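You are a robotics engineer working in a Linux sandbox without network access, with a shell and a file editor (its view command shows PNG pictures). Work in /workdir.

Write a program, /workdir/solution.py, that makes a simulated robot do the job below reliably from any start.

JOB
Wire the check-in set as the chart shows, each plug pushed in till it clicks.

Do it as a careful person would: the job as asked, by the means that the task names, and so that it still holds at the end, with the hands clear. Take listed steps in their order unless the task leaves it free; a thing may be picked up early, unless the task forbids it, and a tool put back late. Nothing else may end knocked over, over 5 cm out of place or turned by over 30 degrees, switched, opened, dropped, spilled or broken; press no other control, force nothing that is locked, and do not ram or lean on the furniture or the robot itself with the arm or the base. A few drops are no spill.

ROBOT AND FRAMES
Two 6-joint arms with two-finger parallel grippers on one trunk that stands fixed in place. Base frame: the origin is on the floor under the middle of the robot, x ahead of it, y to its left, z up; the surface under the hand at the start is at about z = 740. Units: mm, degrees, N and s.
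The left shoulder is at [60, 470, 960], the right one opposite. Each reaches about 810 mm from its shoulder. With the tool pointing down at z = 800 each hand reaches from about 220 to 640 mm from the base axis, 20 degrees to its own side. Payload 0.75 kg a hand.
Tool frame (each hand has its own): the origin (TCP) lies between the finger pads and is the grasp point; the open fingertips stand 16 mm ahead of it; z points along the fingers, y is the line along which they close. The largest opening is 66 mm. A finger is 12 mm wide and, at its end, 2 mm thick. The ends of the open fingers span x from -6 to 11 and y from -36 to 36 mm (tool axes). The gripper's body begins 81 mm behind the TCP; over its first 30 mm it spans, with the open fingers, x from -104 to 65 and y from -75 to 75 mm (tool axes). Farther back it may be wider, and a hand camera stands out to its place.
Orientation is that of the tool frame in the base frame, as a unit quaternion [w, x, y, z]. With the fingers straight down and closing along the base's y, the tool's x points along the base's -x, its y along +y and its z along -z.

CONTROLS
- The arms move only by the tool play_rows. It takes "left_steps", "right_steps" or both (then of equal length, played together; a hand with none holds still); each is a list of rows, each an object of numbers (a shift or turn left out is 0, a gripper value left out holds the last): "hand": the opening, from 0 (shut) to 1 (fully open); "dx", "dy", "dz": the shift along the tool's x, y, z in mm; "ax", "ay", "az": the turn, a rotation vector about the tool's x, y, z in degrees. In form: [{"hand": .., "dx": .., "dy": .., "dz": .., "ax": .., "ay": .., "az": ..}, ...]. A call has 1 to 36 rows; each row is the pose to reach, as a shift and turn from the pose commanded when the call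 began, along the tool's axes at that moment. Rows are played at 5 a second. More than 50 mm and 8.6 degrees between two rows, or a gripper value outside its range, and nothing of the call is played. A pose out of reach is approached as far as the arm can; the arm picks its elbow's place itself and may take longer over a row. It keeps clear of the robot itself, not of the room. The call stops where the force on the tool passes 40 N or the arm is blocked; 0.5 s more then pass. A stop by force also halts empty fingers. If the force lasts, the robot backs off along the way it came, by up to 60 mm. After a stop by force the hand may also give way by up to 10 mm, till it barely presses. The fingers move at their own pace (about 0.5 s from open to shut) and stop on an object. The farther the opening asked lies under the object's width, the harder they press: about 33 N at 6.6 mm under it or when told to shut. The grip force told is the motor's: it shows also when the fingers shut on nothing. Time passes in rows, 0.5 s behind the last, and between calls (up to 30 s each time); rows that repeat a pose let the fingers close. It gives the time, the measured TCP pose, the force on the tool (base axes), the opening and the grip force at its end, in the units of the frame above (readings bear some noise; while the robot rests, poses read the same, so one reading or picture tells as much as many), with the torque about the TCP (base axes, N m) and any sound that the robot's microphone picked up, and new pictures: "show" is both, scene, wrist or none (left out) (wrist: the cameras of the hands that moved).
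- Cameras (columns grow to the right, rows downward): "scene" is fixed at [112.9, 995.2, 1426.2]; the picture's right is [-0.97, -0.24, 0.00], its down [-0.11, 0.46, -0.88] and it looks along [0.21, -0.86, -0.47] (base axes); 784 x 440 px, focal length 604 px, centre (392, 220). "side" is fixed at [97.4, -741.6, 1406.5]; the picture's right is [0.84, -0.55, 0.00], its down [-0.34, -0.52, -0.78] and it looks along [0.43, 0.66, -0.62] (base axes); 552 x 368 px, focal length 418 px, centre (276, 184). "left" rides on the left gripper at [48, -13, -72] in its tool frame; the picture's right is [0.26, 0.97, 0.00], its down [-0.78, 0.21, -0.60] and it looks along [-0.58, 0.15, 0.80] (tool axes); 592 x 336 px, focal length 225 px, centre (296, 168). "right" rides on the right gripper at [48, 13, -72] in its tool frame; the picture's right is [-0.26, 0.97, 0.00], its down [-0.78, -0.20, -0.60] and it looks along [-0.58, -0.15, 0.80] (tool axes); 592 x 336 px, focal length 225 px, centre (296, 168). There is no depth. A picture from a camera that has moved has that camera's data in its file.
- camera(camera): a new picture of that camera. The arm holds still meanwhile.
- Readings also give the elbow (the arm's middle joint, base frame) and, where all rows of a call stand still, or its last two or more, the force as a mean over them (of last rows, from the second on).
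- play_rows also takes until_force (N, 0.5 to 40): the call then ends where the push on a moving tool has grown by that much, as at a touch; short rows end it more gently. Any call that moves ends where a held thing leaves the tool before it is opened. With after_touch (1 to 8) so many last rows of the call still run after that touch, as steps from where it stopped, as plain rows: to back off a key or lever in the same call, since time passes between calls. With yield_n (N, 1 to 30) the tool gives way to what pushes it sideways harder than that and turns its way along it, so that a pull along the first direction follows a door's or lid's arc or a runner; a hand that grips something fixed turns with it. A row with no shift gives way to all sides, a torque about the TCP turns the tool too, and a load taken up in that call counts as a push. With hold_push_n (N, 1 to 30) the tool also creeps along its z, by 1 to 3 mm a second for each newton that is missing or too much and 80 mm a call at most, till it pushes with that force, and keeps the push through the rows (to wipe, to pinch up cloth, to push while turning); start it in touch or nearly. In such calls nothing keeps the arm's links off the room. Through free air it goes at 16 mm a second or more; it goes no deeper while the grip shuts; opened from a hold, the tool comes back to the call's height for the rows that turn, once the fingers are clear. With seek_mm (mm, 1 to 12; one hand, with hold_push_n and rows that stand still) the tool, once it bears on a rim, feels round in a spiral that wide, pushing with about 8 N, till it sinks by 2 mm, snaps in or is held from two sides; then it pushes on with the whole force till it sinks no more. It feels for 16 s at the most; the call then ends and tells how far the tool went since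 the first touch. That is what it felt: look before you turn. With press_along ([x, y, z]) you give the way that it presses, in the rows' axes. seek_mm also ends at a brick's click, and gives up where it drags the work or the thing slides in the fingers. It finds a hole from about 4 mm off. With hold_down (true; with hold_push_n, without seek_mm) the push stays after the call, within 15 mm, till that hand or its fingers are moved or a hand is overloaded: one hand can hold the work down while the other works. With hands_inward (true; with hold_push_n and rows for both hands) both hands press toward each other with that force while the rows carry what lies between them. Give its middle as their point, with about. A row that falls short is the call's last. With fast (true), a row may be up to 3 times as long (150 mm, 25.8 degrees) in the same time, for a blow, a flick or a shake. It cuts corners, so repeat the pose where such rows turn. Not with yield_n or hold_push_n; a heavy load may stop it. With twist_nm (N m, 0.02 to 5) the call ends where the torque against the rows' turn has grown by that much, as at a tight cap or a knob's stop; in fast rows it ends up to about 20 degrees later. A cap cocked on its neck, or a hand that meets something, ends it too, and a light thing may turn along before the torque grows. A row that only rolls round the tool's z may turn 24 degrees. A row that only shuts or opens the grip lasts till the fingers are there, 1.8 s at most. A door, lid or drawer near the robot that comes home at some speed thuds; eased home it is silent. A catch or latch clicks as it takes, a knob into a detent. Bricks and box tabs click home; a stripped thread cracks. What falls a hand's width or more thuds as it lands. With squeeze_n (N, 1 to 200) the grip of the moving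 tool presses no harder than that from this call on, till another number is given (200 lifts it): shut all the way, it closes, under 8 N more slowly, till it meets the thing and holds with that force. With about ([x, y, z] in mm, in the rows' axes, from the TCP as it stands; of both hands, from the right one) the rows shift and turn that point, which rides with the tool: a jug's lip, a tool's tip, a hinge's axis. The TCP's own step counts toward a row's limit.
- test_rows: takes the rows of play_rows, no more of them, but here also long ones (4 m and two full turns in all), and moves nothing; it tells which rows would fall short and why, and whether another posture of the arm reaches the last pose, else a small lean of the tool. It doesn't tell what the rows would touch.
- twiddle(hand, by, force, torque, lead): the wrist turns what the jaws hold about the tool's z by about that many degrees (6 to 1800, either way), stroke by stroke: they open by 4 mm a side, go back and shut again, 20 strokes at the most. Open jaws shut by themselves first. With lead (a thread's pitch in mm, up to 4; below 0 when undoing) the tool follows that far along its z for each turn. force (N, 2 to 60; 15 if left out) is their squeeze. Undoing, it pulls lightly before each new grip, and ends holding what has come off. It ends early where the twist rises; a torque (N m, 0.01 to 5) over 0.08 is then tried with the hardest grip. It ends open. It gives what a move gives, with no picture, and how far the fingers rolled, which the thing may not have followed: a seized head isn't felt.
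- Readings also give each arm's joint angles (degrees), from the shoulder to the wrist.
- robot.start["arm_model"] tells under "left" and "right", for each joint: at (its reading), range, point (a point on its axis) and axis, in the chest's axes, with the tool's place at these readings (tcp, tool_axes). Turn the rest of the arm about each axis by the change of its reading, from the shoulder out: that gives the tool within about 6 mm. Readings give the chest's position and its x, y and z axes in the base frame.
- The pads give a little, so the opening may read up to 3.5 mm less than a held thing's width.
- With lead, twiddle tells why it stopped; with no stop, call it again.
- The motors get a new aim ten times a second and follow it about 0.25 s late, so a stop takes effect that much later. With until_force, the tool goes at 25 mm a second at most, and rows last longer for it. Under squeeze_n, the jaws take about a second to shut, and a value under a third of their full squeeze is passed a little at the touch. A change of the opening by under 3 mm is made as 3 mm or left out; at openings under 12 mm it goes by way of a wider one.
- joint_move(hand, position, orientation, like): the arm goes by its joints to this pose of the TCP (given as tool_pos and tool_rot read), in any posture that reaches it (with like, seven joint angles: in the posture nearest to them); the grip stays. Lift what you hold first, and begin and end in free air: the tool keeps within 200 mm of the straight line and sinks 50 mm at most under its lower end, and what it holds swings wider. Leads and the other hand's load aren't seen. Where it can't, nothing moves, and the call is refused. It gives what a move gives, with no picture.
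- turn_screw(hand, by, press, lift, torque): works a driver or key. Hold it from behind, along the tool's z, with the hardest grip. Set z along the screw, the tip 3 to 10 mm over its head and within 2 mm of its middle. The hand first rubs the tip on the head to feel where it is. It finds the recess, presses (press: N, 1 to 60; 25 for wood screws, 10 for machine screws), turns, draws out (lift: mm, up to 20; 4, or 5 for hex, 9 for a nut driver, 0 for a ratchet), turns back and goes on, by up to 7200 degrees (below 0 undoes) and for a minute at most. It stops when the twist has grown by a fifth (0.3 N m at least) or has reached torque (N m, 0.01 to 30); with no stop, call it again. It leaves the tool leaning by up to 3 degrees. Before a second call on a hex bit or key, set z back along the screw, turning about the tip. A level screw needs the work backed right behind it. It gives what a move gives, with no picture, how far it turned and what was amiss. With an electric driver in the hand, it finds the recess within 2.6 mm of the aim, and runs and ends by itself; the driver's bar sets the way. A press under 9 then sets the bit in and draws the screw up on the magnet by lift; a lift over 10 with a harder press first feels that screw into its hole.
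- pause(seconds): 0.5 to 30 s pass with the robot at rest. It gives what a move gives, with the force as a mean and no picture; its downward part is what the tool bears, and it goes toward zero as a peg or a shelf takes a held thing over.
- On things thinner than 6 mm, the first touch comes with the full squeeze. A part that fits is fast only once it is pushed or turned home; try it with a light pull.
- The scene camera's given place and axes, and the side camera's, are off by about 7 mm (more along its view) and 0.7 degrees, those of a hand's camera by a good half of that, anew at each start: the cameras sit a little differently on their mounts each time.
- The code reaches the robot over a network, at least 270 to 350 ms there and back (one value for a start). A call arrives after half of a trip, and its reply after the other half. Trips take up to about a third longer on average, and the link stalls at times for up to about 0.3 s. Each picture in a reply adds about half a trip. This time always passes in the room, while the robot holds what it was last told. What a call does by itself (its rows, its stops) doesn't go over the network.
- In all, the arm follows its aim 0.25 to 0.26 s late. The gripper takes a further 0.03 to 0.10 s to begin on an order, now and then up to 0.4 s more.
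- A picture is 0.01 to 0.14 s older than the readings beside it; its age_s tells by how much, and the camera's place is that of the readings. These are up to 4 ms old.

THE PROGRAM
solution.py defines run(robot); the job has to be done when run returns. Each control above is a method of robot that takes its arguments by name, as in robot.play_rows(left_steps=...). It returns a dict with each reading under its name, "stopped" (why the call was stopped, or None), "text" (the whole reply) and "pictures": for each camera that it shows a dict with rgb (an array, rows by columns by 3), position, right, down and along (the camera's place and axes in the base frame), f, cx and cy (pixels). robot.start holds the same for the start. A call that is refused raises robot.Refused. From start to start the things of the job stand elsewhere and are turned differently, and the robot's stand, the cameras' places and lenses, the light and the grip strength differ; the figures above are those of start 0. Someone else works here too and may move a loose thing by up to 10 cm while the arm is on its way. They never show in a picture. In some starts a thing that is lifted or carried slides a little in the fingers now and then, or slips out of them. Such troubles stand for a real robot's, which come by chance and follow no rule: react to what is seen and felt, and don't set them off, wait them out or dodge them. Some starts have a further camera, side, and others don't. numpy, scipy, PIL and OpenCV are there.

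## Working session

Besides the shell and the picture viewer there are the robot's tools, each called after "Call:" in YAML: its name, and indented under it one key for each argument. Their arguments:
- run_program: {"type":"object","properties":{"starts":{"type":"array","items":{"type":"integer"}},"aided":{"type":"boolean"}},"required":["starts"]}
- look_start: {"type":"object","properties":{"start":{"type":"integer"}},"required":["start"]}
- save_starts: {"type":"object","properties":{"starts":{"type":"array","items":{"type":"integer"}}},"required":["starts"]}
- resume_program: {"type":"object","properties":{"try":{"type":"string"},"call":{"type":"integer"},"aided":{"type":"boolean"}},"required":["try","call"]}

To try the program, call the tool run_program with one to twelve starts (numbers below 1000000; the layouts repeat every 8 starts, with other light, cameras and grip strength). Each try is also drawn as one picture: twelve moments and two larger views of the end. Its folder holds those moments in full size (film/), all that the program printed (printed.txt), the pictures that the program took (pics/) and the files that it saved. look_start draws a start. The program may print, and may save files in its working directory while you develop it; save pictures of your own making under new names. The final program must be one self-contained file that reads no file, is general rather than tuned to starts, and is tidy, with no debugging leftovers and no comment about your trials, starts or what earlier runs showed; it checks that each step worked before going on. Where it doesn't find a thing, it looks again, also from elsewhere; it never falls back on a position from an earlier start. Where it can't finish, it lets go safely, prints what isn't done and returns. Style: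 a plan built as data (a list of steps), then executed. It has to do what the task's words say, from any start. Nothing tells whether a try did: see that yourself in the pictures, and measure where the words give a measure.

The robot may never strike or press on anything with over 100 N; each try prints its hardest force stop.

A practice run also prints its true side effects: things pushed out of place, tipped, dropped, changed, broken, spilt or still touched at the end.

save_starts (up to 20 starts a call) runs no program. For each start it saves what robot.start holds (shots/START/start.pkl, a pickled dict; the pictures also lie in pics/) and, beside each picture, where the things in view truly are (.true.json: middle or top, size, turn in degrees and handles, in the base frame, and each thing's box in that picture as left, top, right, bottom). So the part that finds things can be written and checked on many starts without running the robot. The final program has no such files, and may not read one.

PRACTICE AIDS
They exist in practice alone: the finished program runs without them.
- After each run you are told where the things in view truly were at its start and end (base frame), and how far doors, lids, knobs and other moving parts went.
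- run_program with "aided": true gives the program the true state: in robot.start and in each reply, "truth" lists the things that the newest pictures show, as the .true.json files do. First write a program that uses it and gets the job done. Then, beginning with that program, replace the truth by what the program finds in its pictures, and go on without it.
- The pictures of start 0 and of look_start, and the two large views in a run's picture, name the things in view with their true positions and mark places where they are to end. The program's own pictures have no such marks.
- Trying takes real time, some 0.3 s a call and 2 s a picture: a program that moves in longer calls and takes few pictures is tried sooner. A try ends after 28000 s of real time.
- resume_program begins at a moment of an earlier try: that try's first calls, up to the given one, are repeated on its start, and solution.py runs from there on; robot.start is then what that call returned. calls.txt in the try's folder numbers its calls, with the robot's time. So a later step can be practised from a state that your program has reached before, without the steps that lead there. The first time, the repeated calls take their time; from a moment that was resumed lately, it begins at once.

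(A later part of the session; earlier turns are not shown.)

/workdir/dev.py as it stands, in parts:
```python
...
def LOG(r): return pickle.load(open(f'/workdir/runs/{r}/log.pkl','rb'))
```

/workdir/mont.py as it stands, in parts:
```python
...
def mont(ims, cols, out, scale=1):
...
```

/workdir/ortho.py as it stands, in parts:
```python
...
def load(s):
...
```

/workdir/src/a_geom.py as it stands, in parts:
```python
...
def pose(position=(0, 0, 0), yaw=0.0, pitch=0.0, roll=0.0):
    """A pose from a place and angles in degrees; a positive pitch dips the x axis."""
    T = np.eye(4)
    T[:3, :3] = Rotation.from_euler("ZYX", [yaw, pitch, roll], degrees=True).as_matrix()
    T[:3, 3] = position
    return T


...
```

View /workdir/v/a.png

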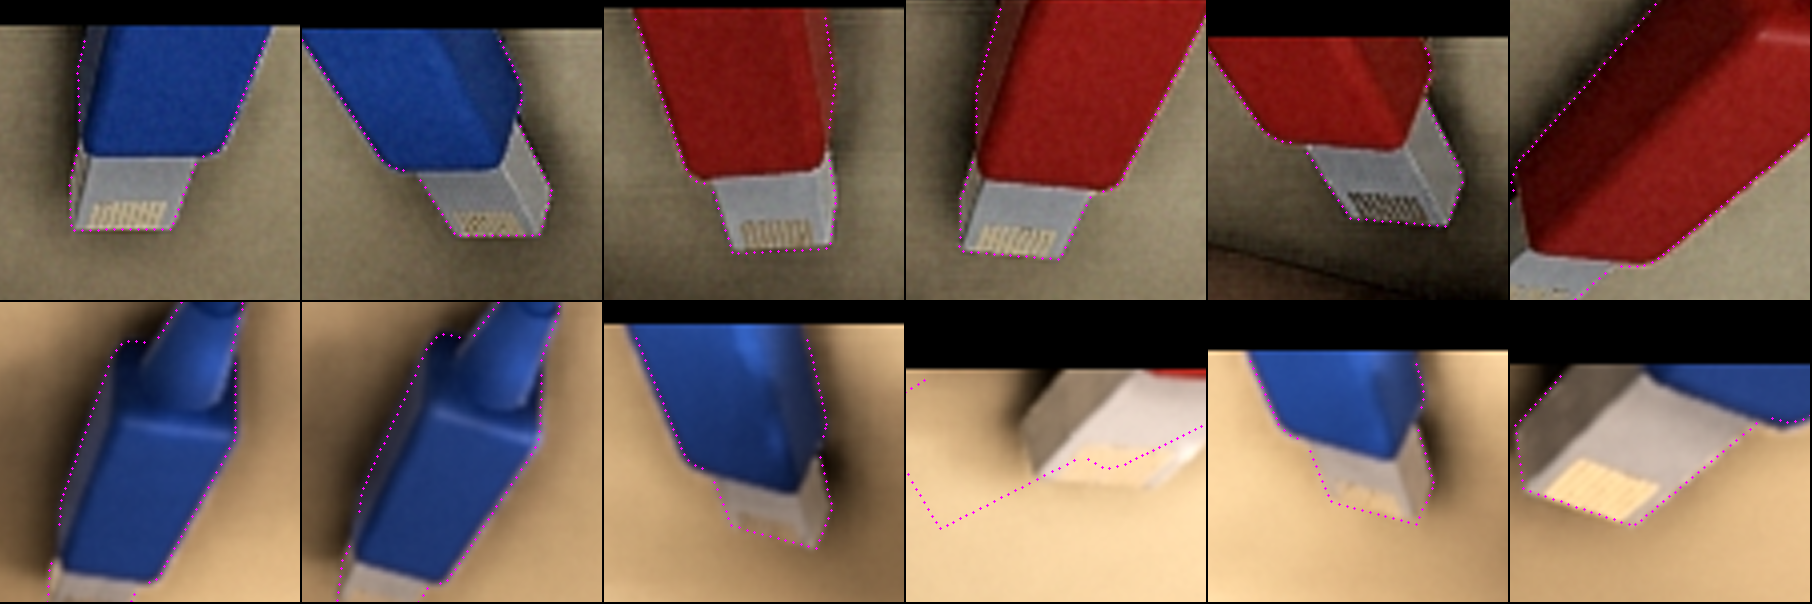

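```bash
cd /workdir && ls -la . src runs && cat src/a_geom.py
```

```text
.:
total 113700
drwxr-xr-x  8 agent agent     4096 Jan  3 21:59 .
drwxr-xr-x 22 root  root      4096 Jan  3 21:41 ..
-rw-r--r--  1 agent agent      840 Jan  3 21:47 an1.py
-rw-r--r--  1 agent agent     4495 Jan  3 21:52 ba.py
-rw-r--r--  1 agent agent      296 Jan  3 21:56 dev.py
-rw-r--r--  1 agent agent     3800 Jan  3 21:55 fitfing.py
-rw-r--r--  1 agent agent     3944 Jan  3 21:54 fitfont.py
-rw-r--r--  1 agent agent     3962 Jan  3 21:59 fitplug.py
-rw-r--r--  1 agent agent     1087 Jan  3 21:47 kin.py
-rw-r--r--  1 agent agent     1708 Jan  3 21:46 lib0.py
-rw-r--r--  1 agent agent     1569 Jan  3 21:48 lib1.py
-rw-r--r--  1 agent agent 38511981 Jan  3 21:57 loc.pkl
-rw-r--r--  1 agent agent 38512015 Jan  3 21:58 loc2.pkl
-rw-r--r--  1 agent agent      729 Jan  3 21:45 mont.py
-rw-r--r--  1 agent agent     1735 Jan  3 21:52 ortho.py
drwxr-xr-x  2 agent agent     4096 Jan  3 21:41 pics
-rw-r--r--  1 agent agent     1331 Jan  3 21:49 plot.py
drwxr-xr-x  8 agent agent     4096 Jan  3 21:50 runs
drwxr-xr-x 18 agent agent     4096 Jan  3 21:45 shots
-rw-r--r--  1 agent agent     5516 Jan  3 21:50 solution.py
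drwxr-xr-x  2 agent agent     4096 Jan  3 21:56 src
drwxr-xr-x  3 agent agent     4096 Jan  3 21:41 start0
-rw-r--r--  1 agent agent     1301 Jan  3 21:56 t1.py
-rw-r--r--  1 agent agent     1384 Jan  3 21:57 t2.py
-rw-r--r--  1 agent agent     1028 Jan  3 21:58 t3.py
-rw-r--r--  1 agent agent     1152 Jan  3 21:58 t4.py
drwxr-xr-x  2 agent agent     4096 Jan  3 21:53 v
-rw-r--r--  1 agent agent 19643390 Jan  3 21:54 views1.pkl
-rw-r--r--  1 agent agent 19643460 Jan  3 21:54 views3.pkl

runs:
total 32
drwxr-xr-x 8 agent agent 4096 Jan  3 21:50 .
drwxr-xr-x 8 agent agent 4096 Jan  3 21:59 ..
drwxr-xr-x 4 agent agent 4096 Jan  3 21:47 002_start1
drwxr-xr-x 4 agent agent 4096 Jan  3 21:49 003_start1
drwxr-xr-x 4 agent agent 4096 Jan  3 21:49 003_start9
drwxr-xr-x 4 agent agent 4096 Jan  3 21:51 004_start1
drwxr-xr-x 4 agent agent 4096 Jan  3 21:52 004_start3
drwxr-xr-x 4 agent agent 4096 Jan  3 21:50 004_start8

src:
total 32
drwxr-xr-x 2 agent agent  4096 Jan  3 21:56 .
drwxr-xr-x 8 agent agent  4096 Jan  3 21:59 ..
-rw-r--r-- 1 agent agent  7387 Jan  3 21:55 a_geom.py
-rw-r--r-- 1 agent agent 12142 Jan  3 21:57 b_set.py
-rw-r--r-- 1 agent agent  2463 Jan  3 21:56 c_fing.py
import itertools
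from dataclasses import dataclass, field

import cv2
import numpy as np
from scipy.spatial.transform import Rotation

# ---------------------------------------------------------------------------
# Poses (4 x 4 matrices, mm) and cameras
# ---------------------------------------------------------------------------

DEG = np.pi / 180


def pose(position=(0, 0, 0), yaw=0.0, pitch=0.0, roll=0.0):
    """A pose from a place and angles in degrees; a positive pitch dips the x axis."""
    T = np.eye(4)
    T[:3, :3] = Rotation.from_euler("ZYX", [yaw, pitch, roll], degrees=True).as_matrix()
    T[:3, 3] = position
    return T


def angles(T):
    """Yaw, pitch and roll of a pose, in degrees."""
    return Rotation.from_matrix(T[:3, :3]).as_euler("ZYX", degrees=True)


def inv(T):
    out = np.eye(4)
    out[:3, :3] = T[:3, :3].T
    out[:3, 3] = -T[:3, :3].T @ T[:3, 3]
    return out


def apply(T, points):
    return np.asarray(points, float) @ T[:3, :3].T + T[:3, 3]


def from_twist(twist):
    """A pose from a shift (mm) and a rotation vector (radians)."""
    T = np.eye(4)
    T[:3, :3] = cv2.Rodrigues(np.asarray(twist[3:], float))[0]
    T[:3, 3] = twist[:3]
    return T


def to_twist(T):
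    return np.r_[T[:3, 3], Rotation.from_matrix(T[:3, :3]).as_rotvec()]


def spread(mm, degrees):
    """The covariance of a twist with these standard deviations."""
    return np.diag(np.r_[np.broadcast_to(mm, 3), np.broadcast_to(degrees, 3) * DEG] ** 2)


def block(xs, ys, zs):
    return np.array(list(itertools.product(xs, ys, zs)), float)


class Picture:
    """A picture with its lens. Points are given in the camera's own frame."""

    def __init__(self, data):
        self.rgb = np.asarray(data["rgb"], np.float32)
        self.grey = self.rgb.mean(axis=2)
        self.shape = self.grey.shape
        self.f = float(data["f"])
        self.centre = np.array([data["cx"] - 0.5, data["cy"] - 0.5])
        self.in_base = pose(data["position"])
        axes = np.column_stack([data["right"], data["down"], data["along"]])
        self.in_base[:3, :3] = Rotation.from_matrix(axes).as_matrix()

    def project(self, points):
        return self.f * points[..., :2] / np.maximum(points[..., 2:], 2.0) + self.centre

    def rays(self, pixels):
        flat = (np.asarray(pixels, float) - self.centre) / self.f
        return np.concatenate([flat, np.ones_like(flat[..., :1])], axis=-1)

    def cover(self, T, solids, grow=0):
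        """The pixels hidden by convex solids whose frame has the pose T in the camera's."""
        mask = np.zeros(self.shape, np.uint8)
        for solid in solids:
            points = apply(T, solid)
            if points[:, 2].max() > 2:
                hull = cv2.convexHull(np.round(self.project(points) * 4).astype(np.int32))
                cv2.fillConvexPoly(mask, hull, 1, shift=2)
        return widen(mask, grow)

    def outline(self, T, solids, step=2.0):
        """Points along the outer outline of convex solids: in 3-D, as pixels, their normals and solids."""
        hulls = []
        for solid in solids:
            pixels = self.project(apply(T, solid))
            order = cv2.convexHull(pixels.astype(np.float32), returnPoints=False)[:, 0]
            sides = np.roll(pixels[order], -1, axis=0) - pixels[order]
            lengths = np.linalg.norm(sides, axis=1) + 1e-9
            normals = sides[:, ::-1] * [1, -1] / lengths[:, None]
            hulls.append((solid[order], lengths, normals, (normals * pixels[order]).sum(axis=1)))
        found = []
        for index, (corners, lengths, normals, _) in enumerate(hulls):
            run = np.r_[0, np.cumsum(np.minimum(lengths, 600))]
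            at = np.interp(np.arange(step / 2, run[-1], step), run, np.arange(len(run)))
            side, part = at.astype(int), (at % 1)[:, None]
            points = corners[side] * (1 - part) + np.roll(corners, -1, axis=0)[side] * part
            pixels = self.project(apply(T, points))
            keep = np.all((pixels > 2) & (pixels < np.array(self.shape[::-1]) - 3), axis=1)
            for other, (_, _, walls, offsets) in enumerate(hulls):
                if other != index:
                    keep &= (pixels @ walls.T - offsets).max(axis=1) > 1.0
            found.append((points[keep], pixels[keep], normals[side][keep], np.full(keep.sum(), index)))
        return [np.concatenate(parts) for parts in zip(*found)]


def widen(mask, pixels):
    disc = cv2.getStructuringElement(cv2.MORPH_ELLIPSE, (2 * pixels + 1,) * 2)
    return cv2.dilate(mask.astype(np.uint8), disc) > 0


def sample(image, pixels):
    """An image's values at a list or a grid of pixels; zero outside it."""
    pixels = np.asarray(pixels, np.float32)
    if not pixels.size:
        return np.zeros(pixels.shape[:-1] + image.shape[2:], np.float32)
    grid = np.clip(pixels if pixels.ndim == 3 else pixels[:, None], -9, 9999)
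    values = cv2.remap(image.astype(np.float32, copy=False), grid, None, cv2.INTER_LINEAR)
    return values if pixels.ndim == 3 else values[:, 0]


def find_edges(image, pixels, normals, reach):
    """Where an image falls most steeply along each normal: the offset in pixels and the slope."""
    steps = np.arange(-reach - 1.5, reach + 1.6, 0.5)
    lines = pixels[:, None] + steps[:, None] * normals[:, None]
    aside = (normals[:, ::-1] * [1, -1])[:, None]
    profile = sum(sample(image, lines + k * aside) for k in (-1, 0, 1)) / 3
    slope = (profile[:, :-4] - profile[:, 4:]) / 2
    best = np.argmax(slope[:, 1:-1] * (1 - 0.4 * (steps[3:-3] / reach) ** 2), axis=1) + 1
    before, peak, after = (slope[np.arange(len(best)), best + k] for k in (-1, 0, 1))
    fine = np.clip((after - before) / np.maximum(2 * (2 * peak - before - after), 1e-9), -1, 1)
    return steps[best + 2] + 0.5 * fine, peak


def fit_pose(picture, T, points, pixels, weights, prior, covariance):
    """Robustly refine T, the pose of a thing in the camera's frame, so that its points fall on the pixels.

    Each weight (1 x 2 or 2 x 2) turns a pixel error into standard deviations; the covariance is
    that of the prior pose, in the thing's frame. Gives the pose, its covariance and each point's error.
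    """
    stiffness = np.linalg.inv(covariance)
    hessian = stiffness
    for _ in range(6):
        seen = apply(T, points)
        depth = np.maximum(seen[:, 2], 2.0)
        lens = np.zeros((len(points), 2, 3))
        lens[:, 0, 0] = lens[:, 1, 1] = picture.f / depth
        lens[:, :, 2] = -picture.f * seen[:, :2] / depth[:, None] ** 2
        shift = weights @ lens @ T[:3, :3]
        jacobian = np.concatenate([shift, np.cross(points[:, None], shift)], axis=2)
        error = (weights @ (pixels - picture.project(seen))[..., None])[..., 0]
        trust = 1 / (1 + (error ** 2).sum(axis=1) / 3)
        hessian = stiffness + np.einsum("n,nki,nkj->ij", trust, jacobian, jacobian)
        pull = np.einsum("n,nki,nk->i", trust, jacobian, error) + stiffness @ to_twist(inv(T) @ prior)
        T = T @ from_twist(np.linalg.solve(hessian, pull))
    error = (weights @ (pixels - picture.project(apply(T, points)))[..., None])[..., 0]
    return T, np.linalg.inv(hessian), np.linalg.norm(error, axis=1)


def tool_pose(reading, side):
    w, x, y, z = reading[side + "_tool_rot"]
    T = pose(reading[side + "_tool_pos"])
    T[:3, :3] = Rotation.from_quat([x, y, z, w]).as_matrix()
    return T
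```

```bash
cd /workdir && cat src/b_set.py src/c_fing.py
```

```text
# ---------------------------------------------------------------------------
# What the set and the chart look like
#
# Set frame: the origin lies amid the router's ports, x runs into the boxes,
# y to the left and z up. A drawing's (u, v) is (-y, z) in the plane x = 0.
# ---------------------------------------------------------------------------

# Bold capitals as advance and pen strokes (x, y, x, y, ...), in hundredths of the type size.
FONT = {
    "A": (72, [11, 4, 34, 64, 38, 64, 61, 4], [20, 23, 52, 23]),
    "B": (72, [13, 5, 13, 63, 45, 63, 56, 57, 56, 45, 44, 35, 14, 35], [44, 35, 59, 28, 60, 14, 48, 6, 13, 5]),
    "C": (72, [61, 51, 53, 62, 38, 65, 21, 60, 11, 44, 11, 25, 21, 9, 38, 4, 53, 8, 62, 19]),
    "D": (72, [13, 5, 13, 63, 38, 63, 54, 56, 61, 42, 61, 27, 54, 13, 38, 6, 13, 5]),
    "E": (67, [56, 63, 13, 63, 13, 5, 58, 5], [14, 35, 53, 35]),
    "F": (61, [53, 63, 13, 63, 13, 4], [14, 31, 51, 31]),
    "G": (78, [62, 52, 54, 62, 39, 65, 21, 60, 11, 44, 11, 25, 21, 9, 39, 4, 54, 7, 65, 14, 65, 30, 46, 30]),
    "H": (72, [14, 4, 14, 65], [58, 4, 58, 65], [14, 35, 58, 35]),
    "I": (28, [14, 4, 14, 65]),
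    "K": (72, [14, 4, 14, 65], [57, 65, 16, 27], [31, 38, 60, 4]),
    "L": (61, [13, 65, 13, 5, 53, 5]),
    "M": (83, [13, 4, 13, 64, 19, 64, 42, 5, 64, 64, 70, 64, 70, 4]),
    "N": (72, [13, 4, 13, 64, 17, 64, 55, 5, 59, 5, 59, 65]),
    "O": (78, [39, 65, 21, 60, 11, 44, 11, 25, 21, 9, 39, 4, 57, 9, 67, 25, 67, 44, 57, 60, 39, 65]),
    "R": (72, [13, 4, 13, 63, 47, 63, 59, 55, 59, 41, 46, 32, 14, 32], [42, 31, 60, 4]),
    "S": (67, [54, 54, 47, 63, 33, 65, 19, 62, 12, 51, 19, 40, 47, 31, 56, 20, 49, 8, 33, 4, 18, 7, 10, 16]),
    "T": (61, [6, 63, 55, 63], [31, 63, 31, 4]),
    "U": (72, [13, 65, 13, 22, 20, 9, 36, 4, 52, 9, 59, 22, 59, 65]),
    "W": (94, [8, 65, 24, 5, 28, 5, 47, 64, 66, 5, 70, 5, 86, 65]),
    " ": (28,),
}

# Name: middle (u), half width, top (v), shade of the case and of its print, size and baseline of the name.
BOXES = {
    "FIBRE MODEM": (-290.0, 45, 54, 0.80, 0.10, 11.33, 39.2),
    "DOOR LOCK HUB": (-174.5, 41, 73, 0.35, 0.75, 8.68, 59.8),
    "GUEST ROUTER": (0.0, 99, 44, 0.08, 0.75, 13.55, 28.15),
    "NOISE METER": (174.5, 41, 64, 0.80, 0.10, 10.74, 48.9),
    "CARD WRITER": (289.0, 44, 49, 0.22, 0.75, 11.27, 33.9),
}
# Name: its box, middle (u), and the label above it with size and baseline.
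SOCKETS = {
    "FIBRE MODEM": ("FIBRE MODEM", -290.0, "OUT", 13.0, 13.9),
    "DOOR LOCK HUB": ("DOOR LOCK HUB", -174.5, "NET", 13.6, 13.85),
    "A": ("GUEST ROUTER", -66.0, "A", 20.3, 11.4),
    "B": ("GUEST ROUTER", -22.0, "B", 20.2, 11.4),
    "C": ("GUEST ROUTER", 22.0, "C", 19.5, 11.5),
    "D": ("GUEST ROUTER", 66.0, "D", 20.2, 11.4),
    "NOISE METER": ("NOISE METER", 174.5, "NET", 13.6, 13.85),
    "CARD WRITER": ("CARD WRITER", 289.0, "NET", 13.6, 13.85),
}
TABLE = -42.0  # height of the table top in the set frame
CHART_ROWS = (41.6, -8.9, -59.4, -109.9)


class Drawing:
    """A flat thing drawn in shades of grey, with a mask of where its look is known."""

    def __init__(self, half_width, bottom, top, scale):
        self.scale, self.left, self.top = scale, -half_width, top
        self.shade = np.zeros((round((top - bottom) * scale), round(2 * half_width * scale)), np.uint8)
        self.known = np.zeros_like(self.shade)
        self.shrunk = {}

    def pixels(self, u, v):
        return np.column_stack([(np.ravel(u) - self.left), (self.top - np.ravel(v))]) * self.scale - 0.5

    def patch(self, u, v, half_width, half_height, shade, layer=None):
        (left, top), (right, bottom) = np.round(
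            self.pixels([u - half_width, u + half_width], [v + half_height, v - half_height]) + 0.5).astype(int)
        (self.shade if layer is None else layer)[top:bottom, left:right] = 255 * shade

    def write(self, text, u, baseline, size, shade):
        pen = -sum(FONT[letter][0] for letter in text) / 2
        for letter in text:
            advance, *strokes = FONT[letter]
            for stroke in map(np.array, strokes):
                line = self.pixels(u + (stroke[::2] + pen) * size / 100, baseline + stroke[1::2] * size / 100)
                cv2.polylines(self.shade, [np.round(line * 16).astype(np.int32)], False, 255 * shade,
                              max(1, round(size * self.scale / 8)), cv2.LINE_AA, 4)
            pen += advance

    def shrink(self, factor):
        """Shade and mask at a coarser scale, and the matrix from their pixels to points in the drawing's frame."""
        if factor not in self.shrunk:
            layers = cv2.resize(np.dstack([self.shade, self.known]), None, fx=1 / factor, fy=1 / factor,
                                interpolation=cv2.INTER_AREA).astype(np.float32) / 255
            mm = factor / self.scale
            to_space = np.array([[0, 0, 0], [-mm, 0, -self.left - mm / 2], [0, -mm, self.top - mm / 2], [0, 0, 1]])
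            self.shrunk[factor] = layers, to_space
        return self.shrunk[factor]

    def render(self, picture, T):
        """Shade and mask as a camera would see them, T being the drawing's pose in its frame."""
        mm_per_pixel = np.hypot(*inv(T)[[0, 2], 3]) / picture.f
        layers, to_space = self.shrink(int(np.clip(round(0.6 * mm_per_pixel * self.scale), 2, 10)))
        lens = np.array([[2 * picture.f, 0, 2 * picture.centre[0] + 0.5],
                         [0, 2 * picture.f, 2 * picture.centre[1] + 0.5], [0, 0, 1]])
        height, width = picture.shape
        seen = cv2.warpPerspective(layers, lens @ T[:3] @ to_space, (2 * width, 2 * height))
        seen = cv2.resize(seen, (width, height), interpolation=cv2.INTER_AREA)
        facing = picture.rays(np.dstack(np.meshgrid(range(width), range(height)))) @ T[:3, 0]
        return seen[..., 0], (seen[..., 1] > 0.99) & (facing > 0.2)


def draw_fronts():
    fronts = Drawing(370, -42, 78, scale=10)
    fronts.patch(0, 18, 370, 60, 0.5)
    for name, (u, half, top, case, ink, size, baseline) in BOXES.items():
        fronts.patch(u, (top - 28) / 2, half, (top + 28) / 2, case)
        fronts.patch(u, (top - 28) / 2, half - 2.5, (top + 28) / 2 - 3, 1, fronts.known)
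        fronts.write(name, u, baseline, size, ink)
    for box, u, label, size, baseline in SOCKETS.values():
        fronts.write(label, u, baseline, size, BOXES[box][4])
        fronts.patch(u, 0, 7.1, 5.3, 0.5)
        fronts.patch(u, 0, 6.4, 4.6, 0.06)
    return fronts


def draw_chart(names=("",) * 4, ports=("",) * 4):
    """The chart's form, with the given device names and port letters in its rows."""
    chart = Drawing(210, -148.5, 148.5, scale=4)
    chart.patch(0, 0, 210, 148.5, 0.85)
    chart.patch(150.3, -18.3, 41, 118.3, 0.1)
    chart.patch(156, -18.3, 50, 126, 1, chart.known)
    chart.patch(-128, -34, 74, 100, 1, chart.known)
    chart.write("GUEST", 150.3, 85.4, 16.4, 0.85)
    chart.write("ROUTER", 150.3, 68.2, 16.4, 0.85)
    for v, name, port in zip(CHART_ROWS, names, ports):
        chart.patch(-126, v, 67.2, 18, 0.1)
        chart.patch(-126, v, 66.2, 17, 0.85)
        chart.patch(29, v, 88, 4.2, 0.45)
        chart.patch(127.5, v, 11, 11, 0.45)
        chart.patch(26, v - 4, 82, 10, 1, chart.known)
        if name:
            size = 11750 / sum(FONT[letter][0] for letter in name)
            chart.write(name, -126, v - 0.344 * size, size, 0.1)
            chart.write(port, 164.5, v - 16.3, 47, 0.85)
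        else:
            chart.patch(-126, v, 58, 5, 0.5)
            chart.patch(164.5, v, 14, 16, 0.5)
            chart.patch(-126, v, 61, 9, 0, chart.known)
            chart.patch(164.5, v, 20, 20, 0, chart.known)
    return chart


def detail(image, mask, fine, coarse):
    """The band of an image between two blurs, reckoned from the masked pixels alone."""
    mask = mask.astype(np.float32)
    blurs = [cv2.GaussianBlur(image * mask, (0, 0), s) / (cv2.GaussianBlur(mask, (0, 0), s) + 1e-4)
             for s in (fine, coarse)]
    return (blurs[0] - blurs[1]) * mask


def search(picture, free, drawing, planes, factor, margin):
    """Slide a drawing over candidate planes (poses in the camera's frame); gives the best score and pose."""
    layers, to_space = drawing.shrink(factor)
    mm = factor / drawing.scale
    template = detail(layers[..., 0], np.ones(layers.shape[:2]), 0.7, 3)
    across, up = (round(m / mm) for m in margin)
    columns, rows = np.meshgrid(range(-across, template.shape[1] + across), range(-up, template.shape[0] + up))
    grid = np.dstack([columns, rows, np.ones_like(rows)]) @ to_space[:3].T
    best = (-1.0, None)
    for plane in planes:
        pixels = picture.project(apply(plane, grid))
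        mask = sample(free, pixels) > 0.99
        flat = detail(sample(picture.grey, pixels), mask, 0.7, 3)
        energy = [cv2.matchTemplate(a, b, cv2.TM_CCORR) for a, b in
                  ((flat ** 2, np.ones_like(template)), (mask.astype(np.float32), template ** 2))]
        floor = 0.4 * (template ** 2).sum()
        scores = cv2.matchTemplate(flat, template, cv2.TM_CCORR) / np.sqrt(
            np.maximum(energy[0], 1e3) * np.maximum(energy[1], floor))
        _, score, _, (column, row) = cv2.minMaxLoc(scores)
        if score > best[0]:
            best = score, plane @ pose([0, (across - column) * mm, (up - row) * mm])
    return best


def match_tiles(picture, free, drawing, T, size, reach):
    """Match small tiles of a picture to the drawing as seen at T; gives points, pixels and weights."""
    shade, known = drawing.render(picture, T)
    mask = known & free
    real = detail(picture.grey, mask, 0.8, 5)
    model = np.pad(detail(shade, mask if reach <= 3 else known, 1.1, 5), reach)
    down, across = np.gradient(np.pad(cv2.GaussianBlur(shade, (0, 0), 1.1), reach, mode="edge"))
    energy = (across ** 2 + down ** 2)[reach:-reach, reach:-reach] * mask
    camera = inv(T)
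    found = []
    for top, left in itertools.product(*(range(0, n - size // 2, size // 2) for n in picture.shape)):
        tile = np.s_[top:top + size, left:left + size]
        inside = mask[tile]
        if energy[tile].sum() < 0.04 or inside.sum() < 90:
            continue
        height, width = inside.shape
        window = model[top:top + height + 2 * reach, left:left + width + 2 * reach]
        norms = cv2.matchTemplate(window ** 2, inside.astype(np.float32), cv2.TM_CCORR)
        scores = cv2.matchTemplate(window, real[tile], cv2.TM_CCORR) / np.sqrt(
            np.maximum(norms, 0.03) * ((real[tile] ** 2).sum() + 1))
        _, score, _, (column, row) = cv2.minMaxLoc(scores)
        if score < 0.6:
            continue
        there = np.s_[top + row:top + row + height, left + column:left + column + width]
        slopes = np.column_stack([across[there][inside], down[there][inside]])
        expected, values = model[there][inside], real[tile][inside]
        error = values * (expected @ expected) / (expected @ values) - expected
        tensor = slopes.T @ slopes + 1e-3 * np.eye(2)
        fine = np.clip(np.linalg.solve(tensor, slopes.T @ error), -1, 1)
        covariance = 30 * np.mean((error - slopes @ fine) ** 2) * np.linalg.inv(tensor)
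        covariance += np.eye(2) * (0.12 * reach) ** 2
        strength = (slopes ** 2).sum(axis=1) + 1e-12
        pixel = strength @ np.argwhere(inside)[:, ::-1] / strength.sum() + [left, top]
        ray = camera[:3, :3] @ picture.rays(pixel + [column - reach, row - reach] + fine)
        found.append((camera[:3, 3] - ray * camera[0, 3] / ray[0], pixel,
                      np.linalg.cholesky(np.linalg.inv(covariance)).T))
    return [np.array(part) for part in zip(*found)]


def align(picture, free, drawing, prior, covariance, reaches):
    """Refine a drawing's pose in the camera's frame; gives it, its covariance and the count of tiles that agree."""
    T, result = prior, (prior, covariance, 0)
    for reach in reaches:
        matches = match_tiles(picture, free, drawing, T, 28 if reach <= 3 else 44, reach)
        if matches:
            T, uncertainty, errors = fit_pose(picture, T, *matches, prior, covariance)
            result = T, uncertainty, int((errors < 2).sum())
    return result


# ---------------------------------------------------------------------------
# The fingers in the hand's own camera
# ---------------------------------------------------------------------------

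FULL_OPENING = 66.0
FINGER_TIP = np.r_[block([-0.6, 9.0], [0, 1.83], [15.6]),
                   [[-21.7, 5.7, -42], [-21.7, 8.7, -42], [20.6, 6.3, -42], [20.6, 27.1, -42]]]
FINGER_KNUCKLE = np.array([[17.95 + 10.2 * np.cos(a), y, z + 10.2 * np.sin(a)]
                           for a in np.linspace(-100, 100, 11) * DEG for y, z in ((7.0, -51.2), (26.1, -49.9))])
FINGER_ROOT = np.r_[block([-21.7, 18], [6.3, 24], [-42]), block([-25, 18], [8.5, 24], [-70])]


def fingers(opening, parts=(FINGER_TIP, FINGER_KNUCKLE, FINGER_ROOT)):
    """Both fingers as convex solids in the tool frame."""
    return [(part + [0, opening / 2, 0]) * [1, sign, 1] for part in parts for sign in (1, -1)]


def fit_fingers(shots, stated):
    """The tool's pose in its camera's frame, from the dark fingers' outline in (picture, opening) pairs.

    Also gives the share of the fingertips' outline that was found where it should be.
    """
    def contrast(T):
        total = 0.0
        for (picture, _), (points, _, normals, part) in zip(shots, outlines):
            pixels = picture.project(apply(T, points[part < 2]))
            inner, outer = (sample(picture.grey, pixels + k * normals[part < 2]) for k in (-4, 4))
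            total += np.clip(outer - inner, 0, 60).sum()
        return total

    outlines = [picture.outline(stated, fingers(opening), 8) for picture, opening in shots]
    offsets = block(np.arange(-8, 9, 2), np.arange(-10, 11, 2), np.arange(-12, 13, 3))
    T = max((pose(offset) @ stated for offset in offsets), key=contrast)
    for reach in (16, 10, 6, 3, 3):
        found, expected = [], 0
        for picture, opening in shots:
            points, pixels, normals, part = picture.outline(T, fingers(opening), 4)
            offset, slope = find_edges(-picture.grey, pixels, normals, reach)
            good = (slope > 8) & (part < 4)
            found.append([a[good] for a in (points, pixels + offset[:, None] * normals, normals, part)])
            expected += (part < 2).sum()
        points, pixels, normals, part = (np.concatenate(parts) for parts in zip(*found))
        T, _, errors = fit_pose(shots[0][0], T, points, pixels, normals[:, None] * 4 / reach, stated, spread(5, 0.25))
    return T, np.sum((errors < 1.5) & (part < 2)) / expected
```

```bash
cd /workdir && cat dev.py mont.py kin.py lib0.py lib1.py fitplug.py; sed -n '/^def run/,$p' solution.py
```

```text
import glob,pickle,sys,time
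for _f in sorted(glob.glob('/workdir/src/*.py')): exec(compile(open(_f).read(),_f,'exec'))
from mont import mont
from plot import plot
np.set_printoptions(suppress=True,linewidth=200,precision=2)
def LOG(r): return pickle.load(open(f'/workdir/runs/{r}/log.pkl','rb'))
import cv2, numpy as np, sys
def mont(ims, cols, out, scale=1):
    ims=[cv2.imread(i) if isinstance(i,str) else i for i in ims]
    if scale!=1: ims=[cv2.resize(i,None,fx=scale,fy=scale,interpolation=cv2.INTER_CUBIC if scale>1 else cv2.INTER_AREA) for i in ims]
    ims=[cv2.cvtColor(i,cv2.COLOR_GRAY2BGR) if i.ndim==2 else i for i in ims]
    h=max(i.shape[0] for i in ims); w=max(i.shape[1] for i in ims)
    rows=(len(ims)+cols-1)//cols
    M=np.zeros((rows*(h+2),cols*(w+2),3),np.uint8)
    for k,i in enumerate(ims):
        r,c=divmod(k,cols); M[r*(h+2):r*(h+2)+i.shape[0],c*(w+2):c*(w+2)+i.shape[1]]=i
    cv2.imwrite(out,M)
if __name__=='__main__':
    mont(sys.argv[4:],int(sys.argv[2]),sys.argv[1],float(sys.argv[3]))
import numpy as np
from scipy.spatial.transform import Rotation as Rot
IDX=[0,1,3,4,5,6]
class Kin:
    def __init__(s,m):
        s.at=np.radians(m['at'])[IDX]; s.pt=np.array(m['point'])[IDX]+[0,0,960]; s.ax=np.array(m['axis'])[IDX]
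        s.ax/=np.linalg.norm(s.ax,axis=1)[:,None]
        s.tcp=np.array(m['tcp'])+[0,0,960]; s.R=Rot.from_matrix(np.array(m['tool_axes']).T).as_matrix()
    def fk(s,q,jac=False):
        R=np.eye(3); t=np.zeros(3); A=[];P=[]
        for i in range(6):
            A.append(R@s.ax[i]); P.append(R@s.pt[i]+t)
            Ri=Rot.from_rotvec(s.ax[i]*(q[i]-s.at[i])).as_matrix()
            t=t+R@(s.pt[i]-Ri@s.pt[i]); R=R@Ri
        p=R@s.tcp+t; Rt=R@s.R
        if jac: return p,Rt,np.array([np.r_[np.cross(a,p-o),a] for a,o in zip(A,P)]).T
        return p,Rt
    def ik(s,p,R,q):
        q=np.array(q,float)
        for i in range(30):
            p0,R0,J=s.fk(q,True); e=np.r_[p-p0,Rot.from_matrix(R@R0.T).as_rotvec()]
            d=np.linalg.solve(J,e); q+=d*min(1,0.3/max(abs(d).max(),1e-9))
            if abs(d).max()<1e-7: break
        return q
import numpy as np, pickle, cv2
from scipy.spatial.transform import Rotation as Rot
def qR(q): return Rot.from_quat([q[1],q[2],q[3],q[0]]).as_matrix()
def Rz(a): return Rot.from_euler('z',a,degrees=True).as_matrix()
def Ry(a): return Rot.from_euler('y',a,degrees=True).as_matrix()
def Rx(a): return Rot.from_euler('x',a,degrees=True).as_matrix()
DOWN=np.diag([-1.,1,-1])
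def toolR(yaw,tilt): return Rz(yaw)@Ry(-tilt)@DOWN
class Bot:
    def __init__(s,robot):
        s.r=robot; s.last=robot.start; s.log=[('start',None,robot.start)]
    def call(s,name,tag=None,**k):
        o=getattr(s.r,name)(**k)
        s.log.append((name,dict(k,tag=tag),o))
        if 'left_tool_pos' in o: s.last=o
        return o
    def pose(s,h): return np.array(s.last[h+'_tool_pos']),qR(s.last[h+'_tool_rot'])
    def move(s,h,p=None,R=None,hand=None,step=35,hold=0,tag=None,**k):
        p0,R0=s.pose(h)
        p=p0 if p is None else np.array(p,float); R=R0 if R is None else R
        d=R0.T@(p-p0); a=Rot.from_matrix(R0.T@R).as_rotvec(degrees=True)
        n=int(max(1,np.ceil(np.linalg.norm(d)/step),np.ceil(np.linalg.norm(a)/7)))
        rows=[]
        for i in list(range(1,n+1))+[n]*hold:
            t=i/n; r=dict(zip(['dx','dy','dz','ax','ay','az'],map(float,np.r_[d,a]*t)))
            if hand is not None: r['hand']=hand
            rows.append(r)
        o=s.call('play_rows',tag=tag,**{h+'_steps':rows},**k)
        p1,R1=s.pose(h)
        print(len(s.log)-1,'t',o['time'],h,'asked',(p-p0).round(1),'err',(p1-p).round(1),Rot.from_matrix(R1@R.T).as_rotvec(degrees=True).round(1),'F',o[h+'_wrist_force'],'op',o[h+'_opening'],o['stopped'])
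        return o
    def save(s): pickle.dump(s.log,open('log.pkl','wb'))
np.set_printoptions(suppress=True,linewidth=200,precision=2)
class Bot2(Bot):
    def __init__(s,robot):
        Bot.__init__(s,robot); s.K={h:Kin(robot.start['arm_model'][h]) for h in ('left','right')}; s.cmd={h:s.pose(h) for h in s.K}
    def q(s,h): return s.K[h].ik(*s.pose(h),np.radians(s.last[h+'_joint angles'])[IDX])
    def qc(s,h): return s.K[h].ik(*s.cmd[h],np.radians(s.last[h+'_joint angles'])[IDX])
    def rep(s,h):
        o=s.last; p,R=s.pose(h)
        s.log[-1][1]['cmd']=s.cmd[h]; s.log[-1][1]['h']=h
        print(len(s.log)-1,o['time'],h[0],'err',p-s.cmd[h][0],'dq',np.degrees(s.qc(h)-s.q(h)),'F',o[h+'_wrist_force'],o[h+'_opening'],o['stopped'] or '',o.get('sound',''))
    def jm(s,h,p,R,tag=None):
        x,y,z,w=Rot.from_matrix(R).as_quat()
        o=s.call('joint_move',tag=tag,hand=h,position=[float(v) for v in p],orientation=[w,x,y,z]); s.cmd[h]=(np.array(p,float),R); s.rep(h); return o
    def go(s,h,p=None,R=None,hand=None,step=35,hold=0,tag=None,n=1,**k):
        p0,R0=s.cmd[h]
        p=p0 if p is None else np.array(p,float); R=R0 if R is None else R
        d=R0.T@(p-p0); a=Rot.from_matrix(R0.T@R).as_rotvec(degrees=True)
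        n=int(max(n,np.ceil(np.linalg.norm(d)/step),np.ceil(np.linalg.norm(a)/7)))
        rows=[]
        for i in list(range(1,n+1))+[n]*hold:
            t=i/n; r=dict(zip(['dx','dy','dz','ax','ay','az'],map(float,np.r_[d,a]*t)))
            if hand is not None: r['hand']=hand
            rows.append(r)
        o=s.call('play_rows',tag=tag,**{h+'_steps':rows},**k); s.cmd[h]=(p,R); s.rep(h); return o
from dev import *
O=pickle.load(open('loc2.pkl','rb'))
OPP={'blue':[-.8,-.1,1],'red':[1,-.7,-.4],'green':[-.7,1,-.3],'yellow':[.45,.4,-1]}
def solids(p):
    L,W,H,r,b0,b1,bl,nw,nt,nb,nl,zt=p
    a=np.linspace(0,2*np.pi,16,endpoint=False)
    ball=block([0,1],[0,1],[0,1])[1:]; ball/=np.linalg.norm(ball,axis=1)[:,None]
    body=np.concatenate([(np.array([L,W,H])/2-r+r*ball)*s for s in block([-1,1],[-1,1],[-1,1])])
    boot=np.r_[np.c_[0*a-L/2,b0*np.cos(a),b0*np.sin(a)],np.c_[0*a-L/2-bl,b1*np.cos(a),b1*np.sin(a)]]
    return [body,boot,block([L/2,L/2+nl],[-nw/2,nw/2],[nb,nt])]
def cedge(pic,uv,n,reach):
    d=sample(pic.rgb,uv-n*(reach+.5))-sample(pic.rgb,uv+n*(reach+.5)); d/=np.linalg.norm(d,axis=1)[:,None]+1e-6
    r=[find_edges(pic.rgb@d[i].astype(np.float32),uv[i:i+1],n[i:i+1],reach) for i in range(len(uv))]
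    return np.array([x[0][0] for x in r]),np.array([x[1][0] for x in r])
ims=[]
for s,S0 in ((1,pose([521,-3,782],yaw=-2)),(3,pose([530,-56,781],yaw=-7.3))):
    TH={}
    for ss,h,o,*_ in O:
        if ss==s:
            for t in o['truth']:
                if 'plug' in t['name']: TH[tuple(t['centre'][:2])]=t
    TH=list(TH.values()); Q=np.array([[*apply(inv(S0),t['centre'])[:2],t['yaw']+90-angles(S0)[0]] for t in TH])
    D=[(Picture(o['pictures'][h]),inv(E),M) for ss,h,o,E,cov,M in O if ss==s]; D=[(pic,T,~pic.cover(M,fingers(66),5)) for pic,T,M in D]
    p=np.array([26,15,14,1.5,4.5,2.8,12,11.7,4,-4,11,-35.]); p0=p.copy(); PT=lambda q,p:pose([q[0],q[1],p[-1]],yaw=q[2])
    for it,reach in enumerate([10,8,5,3,2,2,2]):
        H=np.diag(np.r_[np.full(len(p),1/(3. if it>1 else .02)**2),np.full(Q.size,1e-3)]); g=-H@np.r_[p-p0,0*Q.ravel()]; E=[]
        for pic,T,free in D:
            for k,t in enumerate(TH):
                Tp=T@PT(Q[k],p)
                if Tp[2,3]<50 or np.linalg.norm(Tp[:3,3])>290 or t['tilt']!=90: continue
                X,uv,n,idx=pic.outline(Tp,solids(p),2); ok=sample(free,uv)>.9
                if it<4: ok&=idx<2
                if ok.sum()<20: continue
                X,uv,n,idx=X[ok],uv[ok],n[ok],idx[ok]
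                off,sl=find_edges(pic.rgb@np.float32(OPP[t['name'].split()[0]]),uv,n,reach)
                if (idx==2).any(): off[idx==2],sl[idx==2]=cedge(pic,uv[idx==2],n[idx==2],reach)
                def dist(p,q):
                    d=np.zeros(len(uv))
                    for i,so in enumerate(solids(p)):
                        px=pic.project(apply(T@PT(q,p),so)); px=px[cv2.convexHull(px.astype(np.float32),returnPoints=False)[:,0]]; e=np.roll(px,-1,0)-px; nn=e[:,::-1]*[1,-1]/np.linalg.norm(e,axis=1)[:,None]
                        if (idx==i).any(): d[idx==i]=-(uv[idx==i]@nn.T-(nn*px).sum(1)).max(1)
                    return d
                d0=dist(p,Q[k]); J=np.zeros((len(uv),len(g)))
                for j in range(len(p)): J[:,j]=(dist(p+np.eye(len(p))[j]*1e-2,Q[k])-d0)/1e-2
                for j in range(3): J[:,len(p)+3*k+j]=(dist(p,Q[k]+np.eye(3)[j]*1e-2)-d0)/1e-2
                w=(sl>4)/((reach/4)**2+off**2)/3; H+=J.T@(J*w[:,None]); g+=J.T@(w*off); E+=list(off[sl>4])
                if it==6 and np.linalg.norm(Tp[:3,3])<150 and ok.mean()>.95 and len(ims)<6*(1+(s>1)):
                    c=uv.mean(0); A=np.array([[4,0,150-4*c[0]],[0,4,150-4*c[1]]]); im=cv2.warpAffine(pic.rgb[...,::-1].astype(np.uint8),A,(300,300),flags=cv2.INTER_CUBIC)
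                    for u in uv: cv2.circle(im,tuple(np.round(4*(u-c)+150).astype(int)),1,(255,0,255),-1)
                    ims.append(im)
        d=np.linalg.solve(H,g); p+=d[:len(p)]; Q+=d[len(p):].reshape(-1,3)
    print(np.median(np.abs(E)),p)
    ok=np.array([t['tilt']==90 for t in TH])&(np.diag(H)[len(p)::3]>1); A,_=cv2.estimateAffinePartial2D(Q[ok,:2],np.array([t['centre'][:2] for t in TH])[ok],ransacReprojThreshold=20)
    print('scale %.4f'%np.hypot(*A[:,0]),np.degrees(np.arctan2(A[1,0],A[0,0])),A[:,2],(Q[ok,:2]@A[:,:2].T+A[:,2]-np.array([t['centre'][:2] for t in TH])[ok]).T)
mont(ims,6,'v/a.png')
def run(robot):
    b=Bot2(robot); b.rep=lambda h: b.log[-1][1].update(cmd=b.cmd[h],h=h)
    try:
        b.jm('right',[300,-330,1000],toolR(0,0))
        b.jm('left',[400,0,1000],toolR(0,40)); o=b.go('left',show='both')
        ch=[t for t in o['truth'] if 'chart' in t['name']][0]; print(ch)
        yaw=ch['yaw']+90; R=Rz(yaw); O=np.array(ch['centre'])-R@[262,0,193]
        for h,sg in (('left',1),('right',-1)):
            b.jm(h,[330,sg*200,900],toolR(0,0))
            for op in (1,.7,.45,.3,.21,0): b.go(h,hand=op,hold=3,show='wrist',tag='fing')
            b.go(h,hand=1)
            for x,y,z,a,t in [(-150,250,200,0,20),(-150,120,200,0,20),(-150,0,200,-10,20),(-150,0,200,-10,45),(-150,-60,120,-20,35),(-110,40,90,-10,35),(-110,140,90,0,35),(-110,240,90,0,35),
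                              (-50,300,70,-10,35),(-45,260,70,0,35),(-45,210,70,0,35),(-45,165,70,0,35),(-45,110,70,0,35),(-45,60,70,0,35),(-45,15,70,0,35),(-50,-30,70,-15,35)]:
                b.jm(h,O+R@[x,sg*y,z],toolR(yaw+sg*a,t)); b.go(h,show='wrist',tag='view')
            b.jm(h,[300,sg*330,1000],toolR(0,0))
        b.call('camera',camera='scene')
    finally: b.save()
```

View /workdir/start0/pics/000_scene.png

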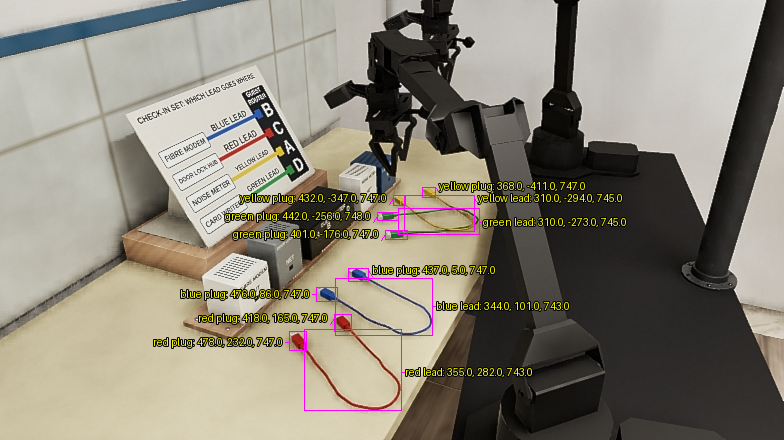

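```bash
cd /workdir && cat > t5.py <<'E'
from dev import *
L=LOG('004_start3')
v=[o['pictures'][k['h']]['rgb'][...,::-1].copy() for n,k,o in L if k and k.get('tag')=='view']
mont([v[i] for i in (0,2,3,6,10,13)],2,'v/a.png')
import json
for s in range(8):
    T={}
    for f in glob.glob(f'shots/{s}/pics/*.true.json'):
        d=json.load(open(f)); d=d if isinstance(d,list) else d.get('things',d)
        for t in d: T[(t['name'],tuple(t['centre']))]=t
    ch=[t for t in T.values() if 'chart' in t['name']][0]
    yaw=ch['yaw']+90; S=pose(ch['centre'],yaw=yaw)@pose([-254,0,-152])
    print(s,S[:3,3].round(),yaw,'|',' '.join('%s(%d,%d,%d)'%(t['name'][0],*t['centre'][:2],(t['yaw']+270)%360-180) for t in sorted(T.values(),key=lambda t:-t['centre'][1]) if 'plug' in t['name']))
print(L[0][2]['arm_model']['left'])
print(L[0][2]['truth'][:3])
E
python3 t5.py
```

```text
Traceback (most recent call last):
  File "/workdir/t5.py", line 11, in <module>
    ch=[t for t in T.values() if 'chart' in t['name']][0]
       ~~~~~~~~~~~~~~~~~~~~~~~~~~~~~~~~~~~~~~~~~~~~~~~^^^
IndexError: list index out of range
```

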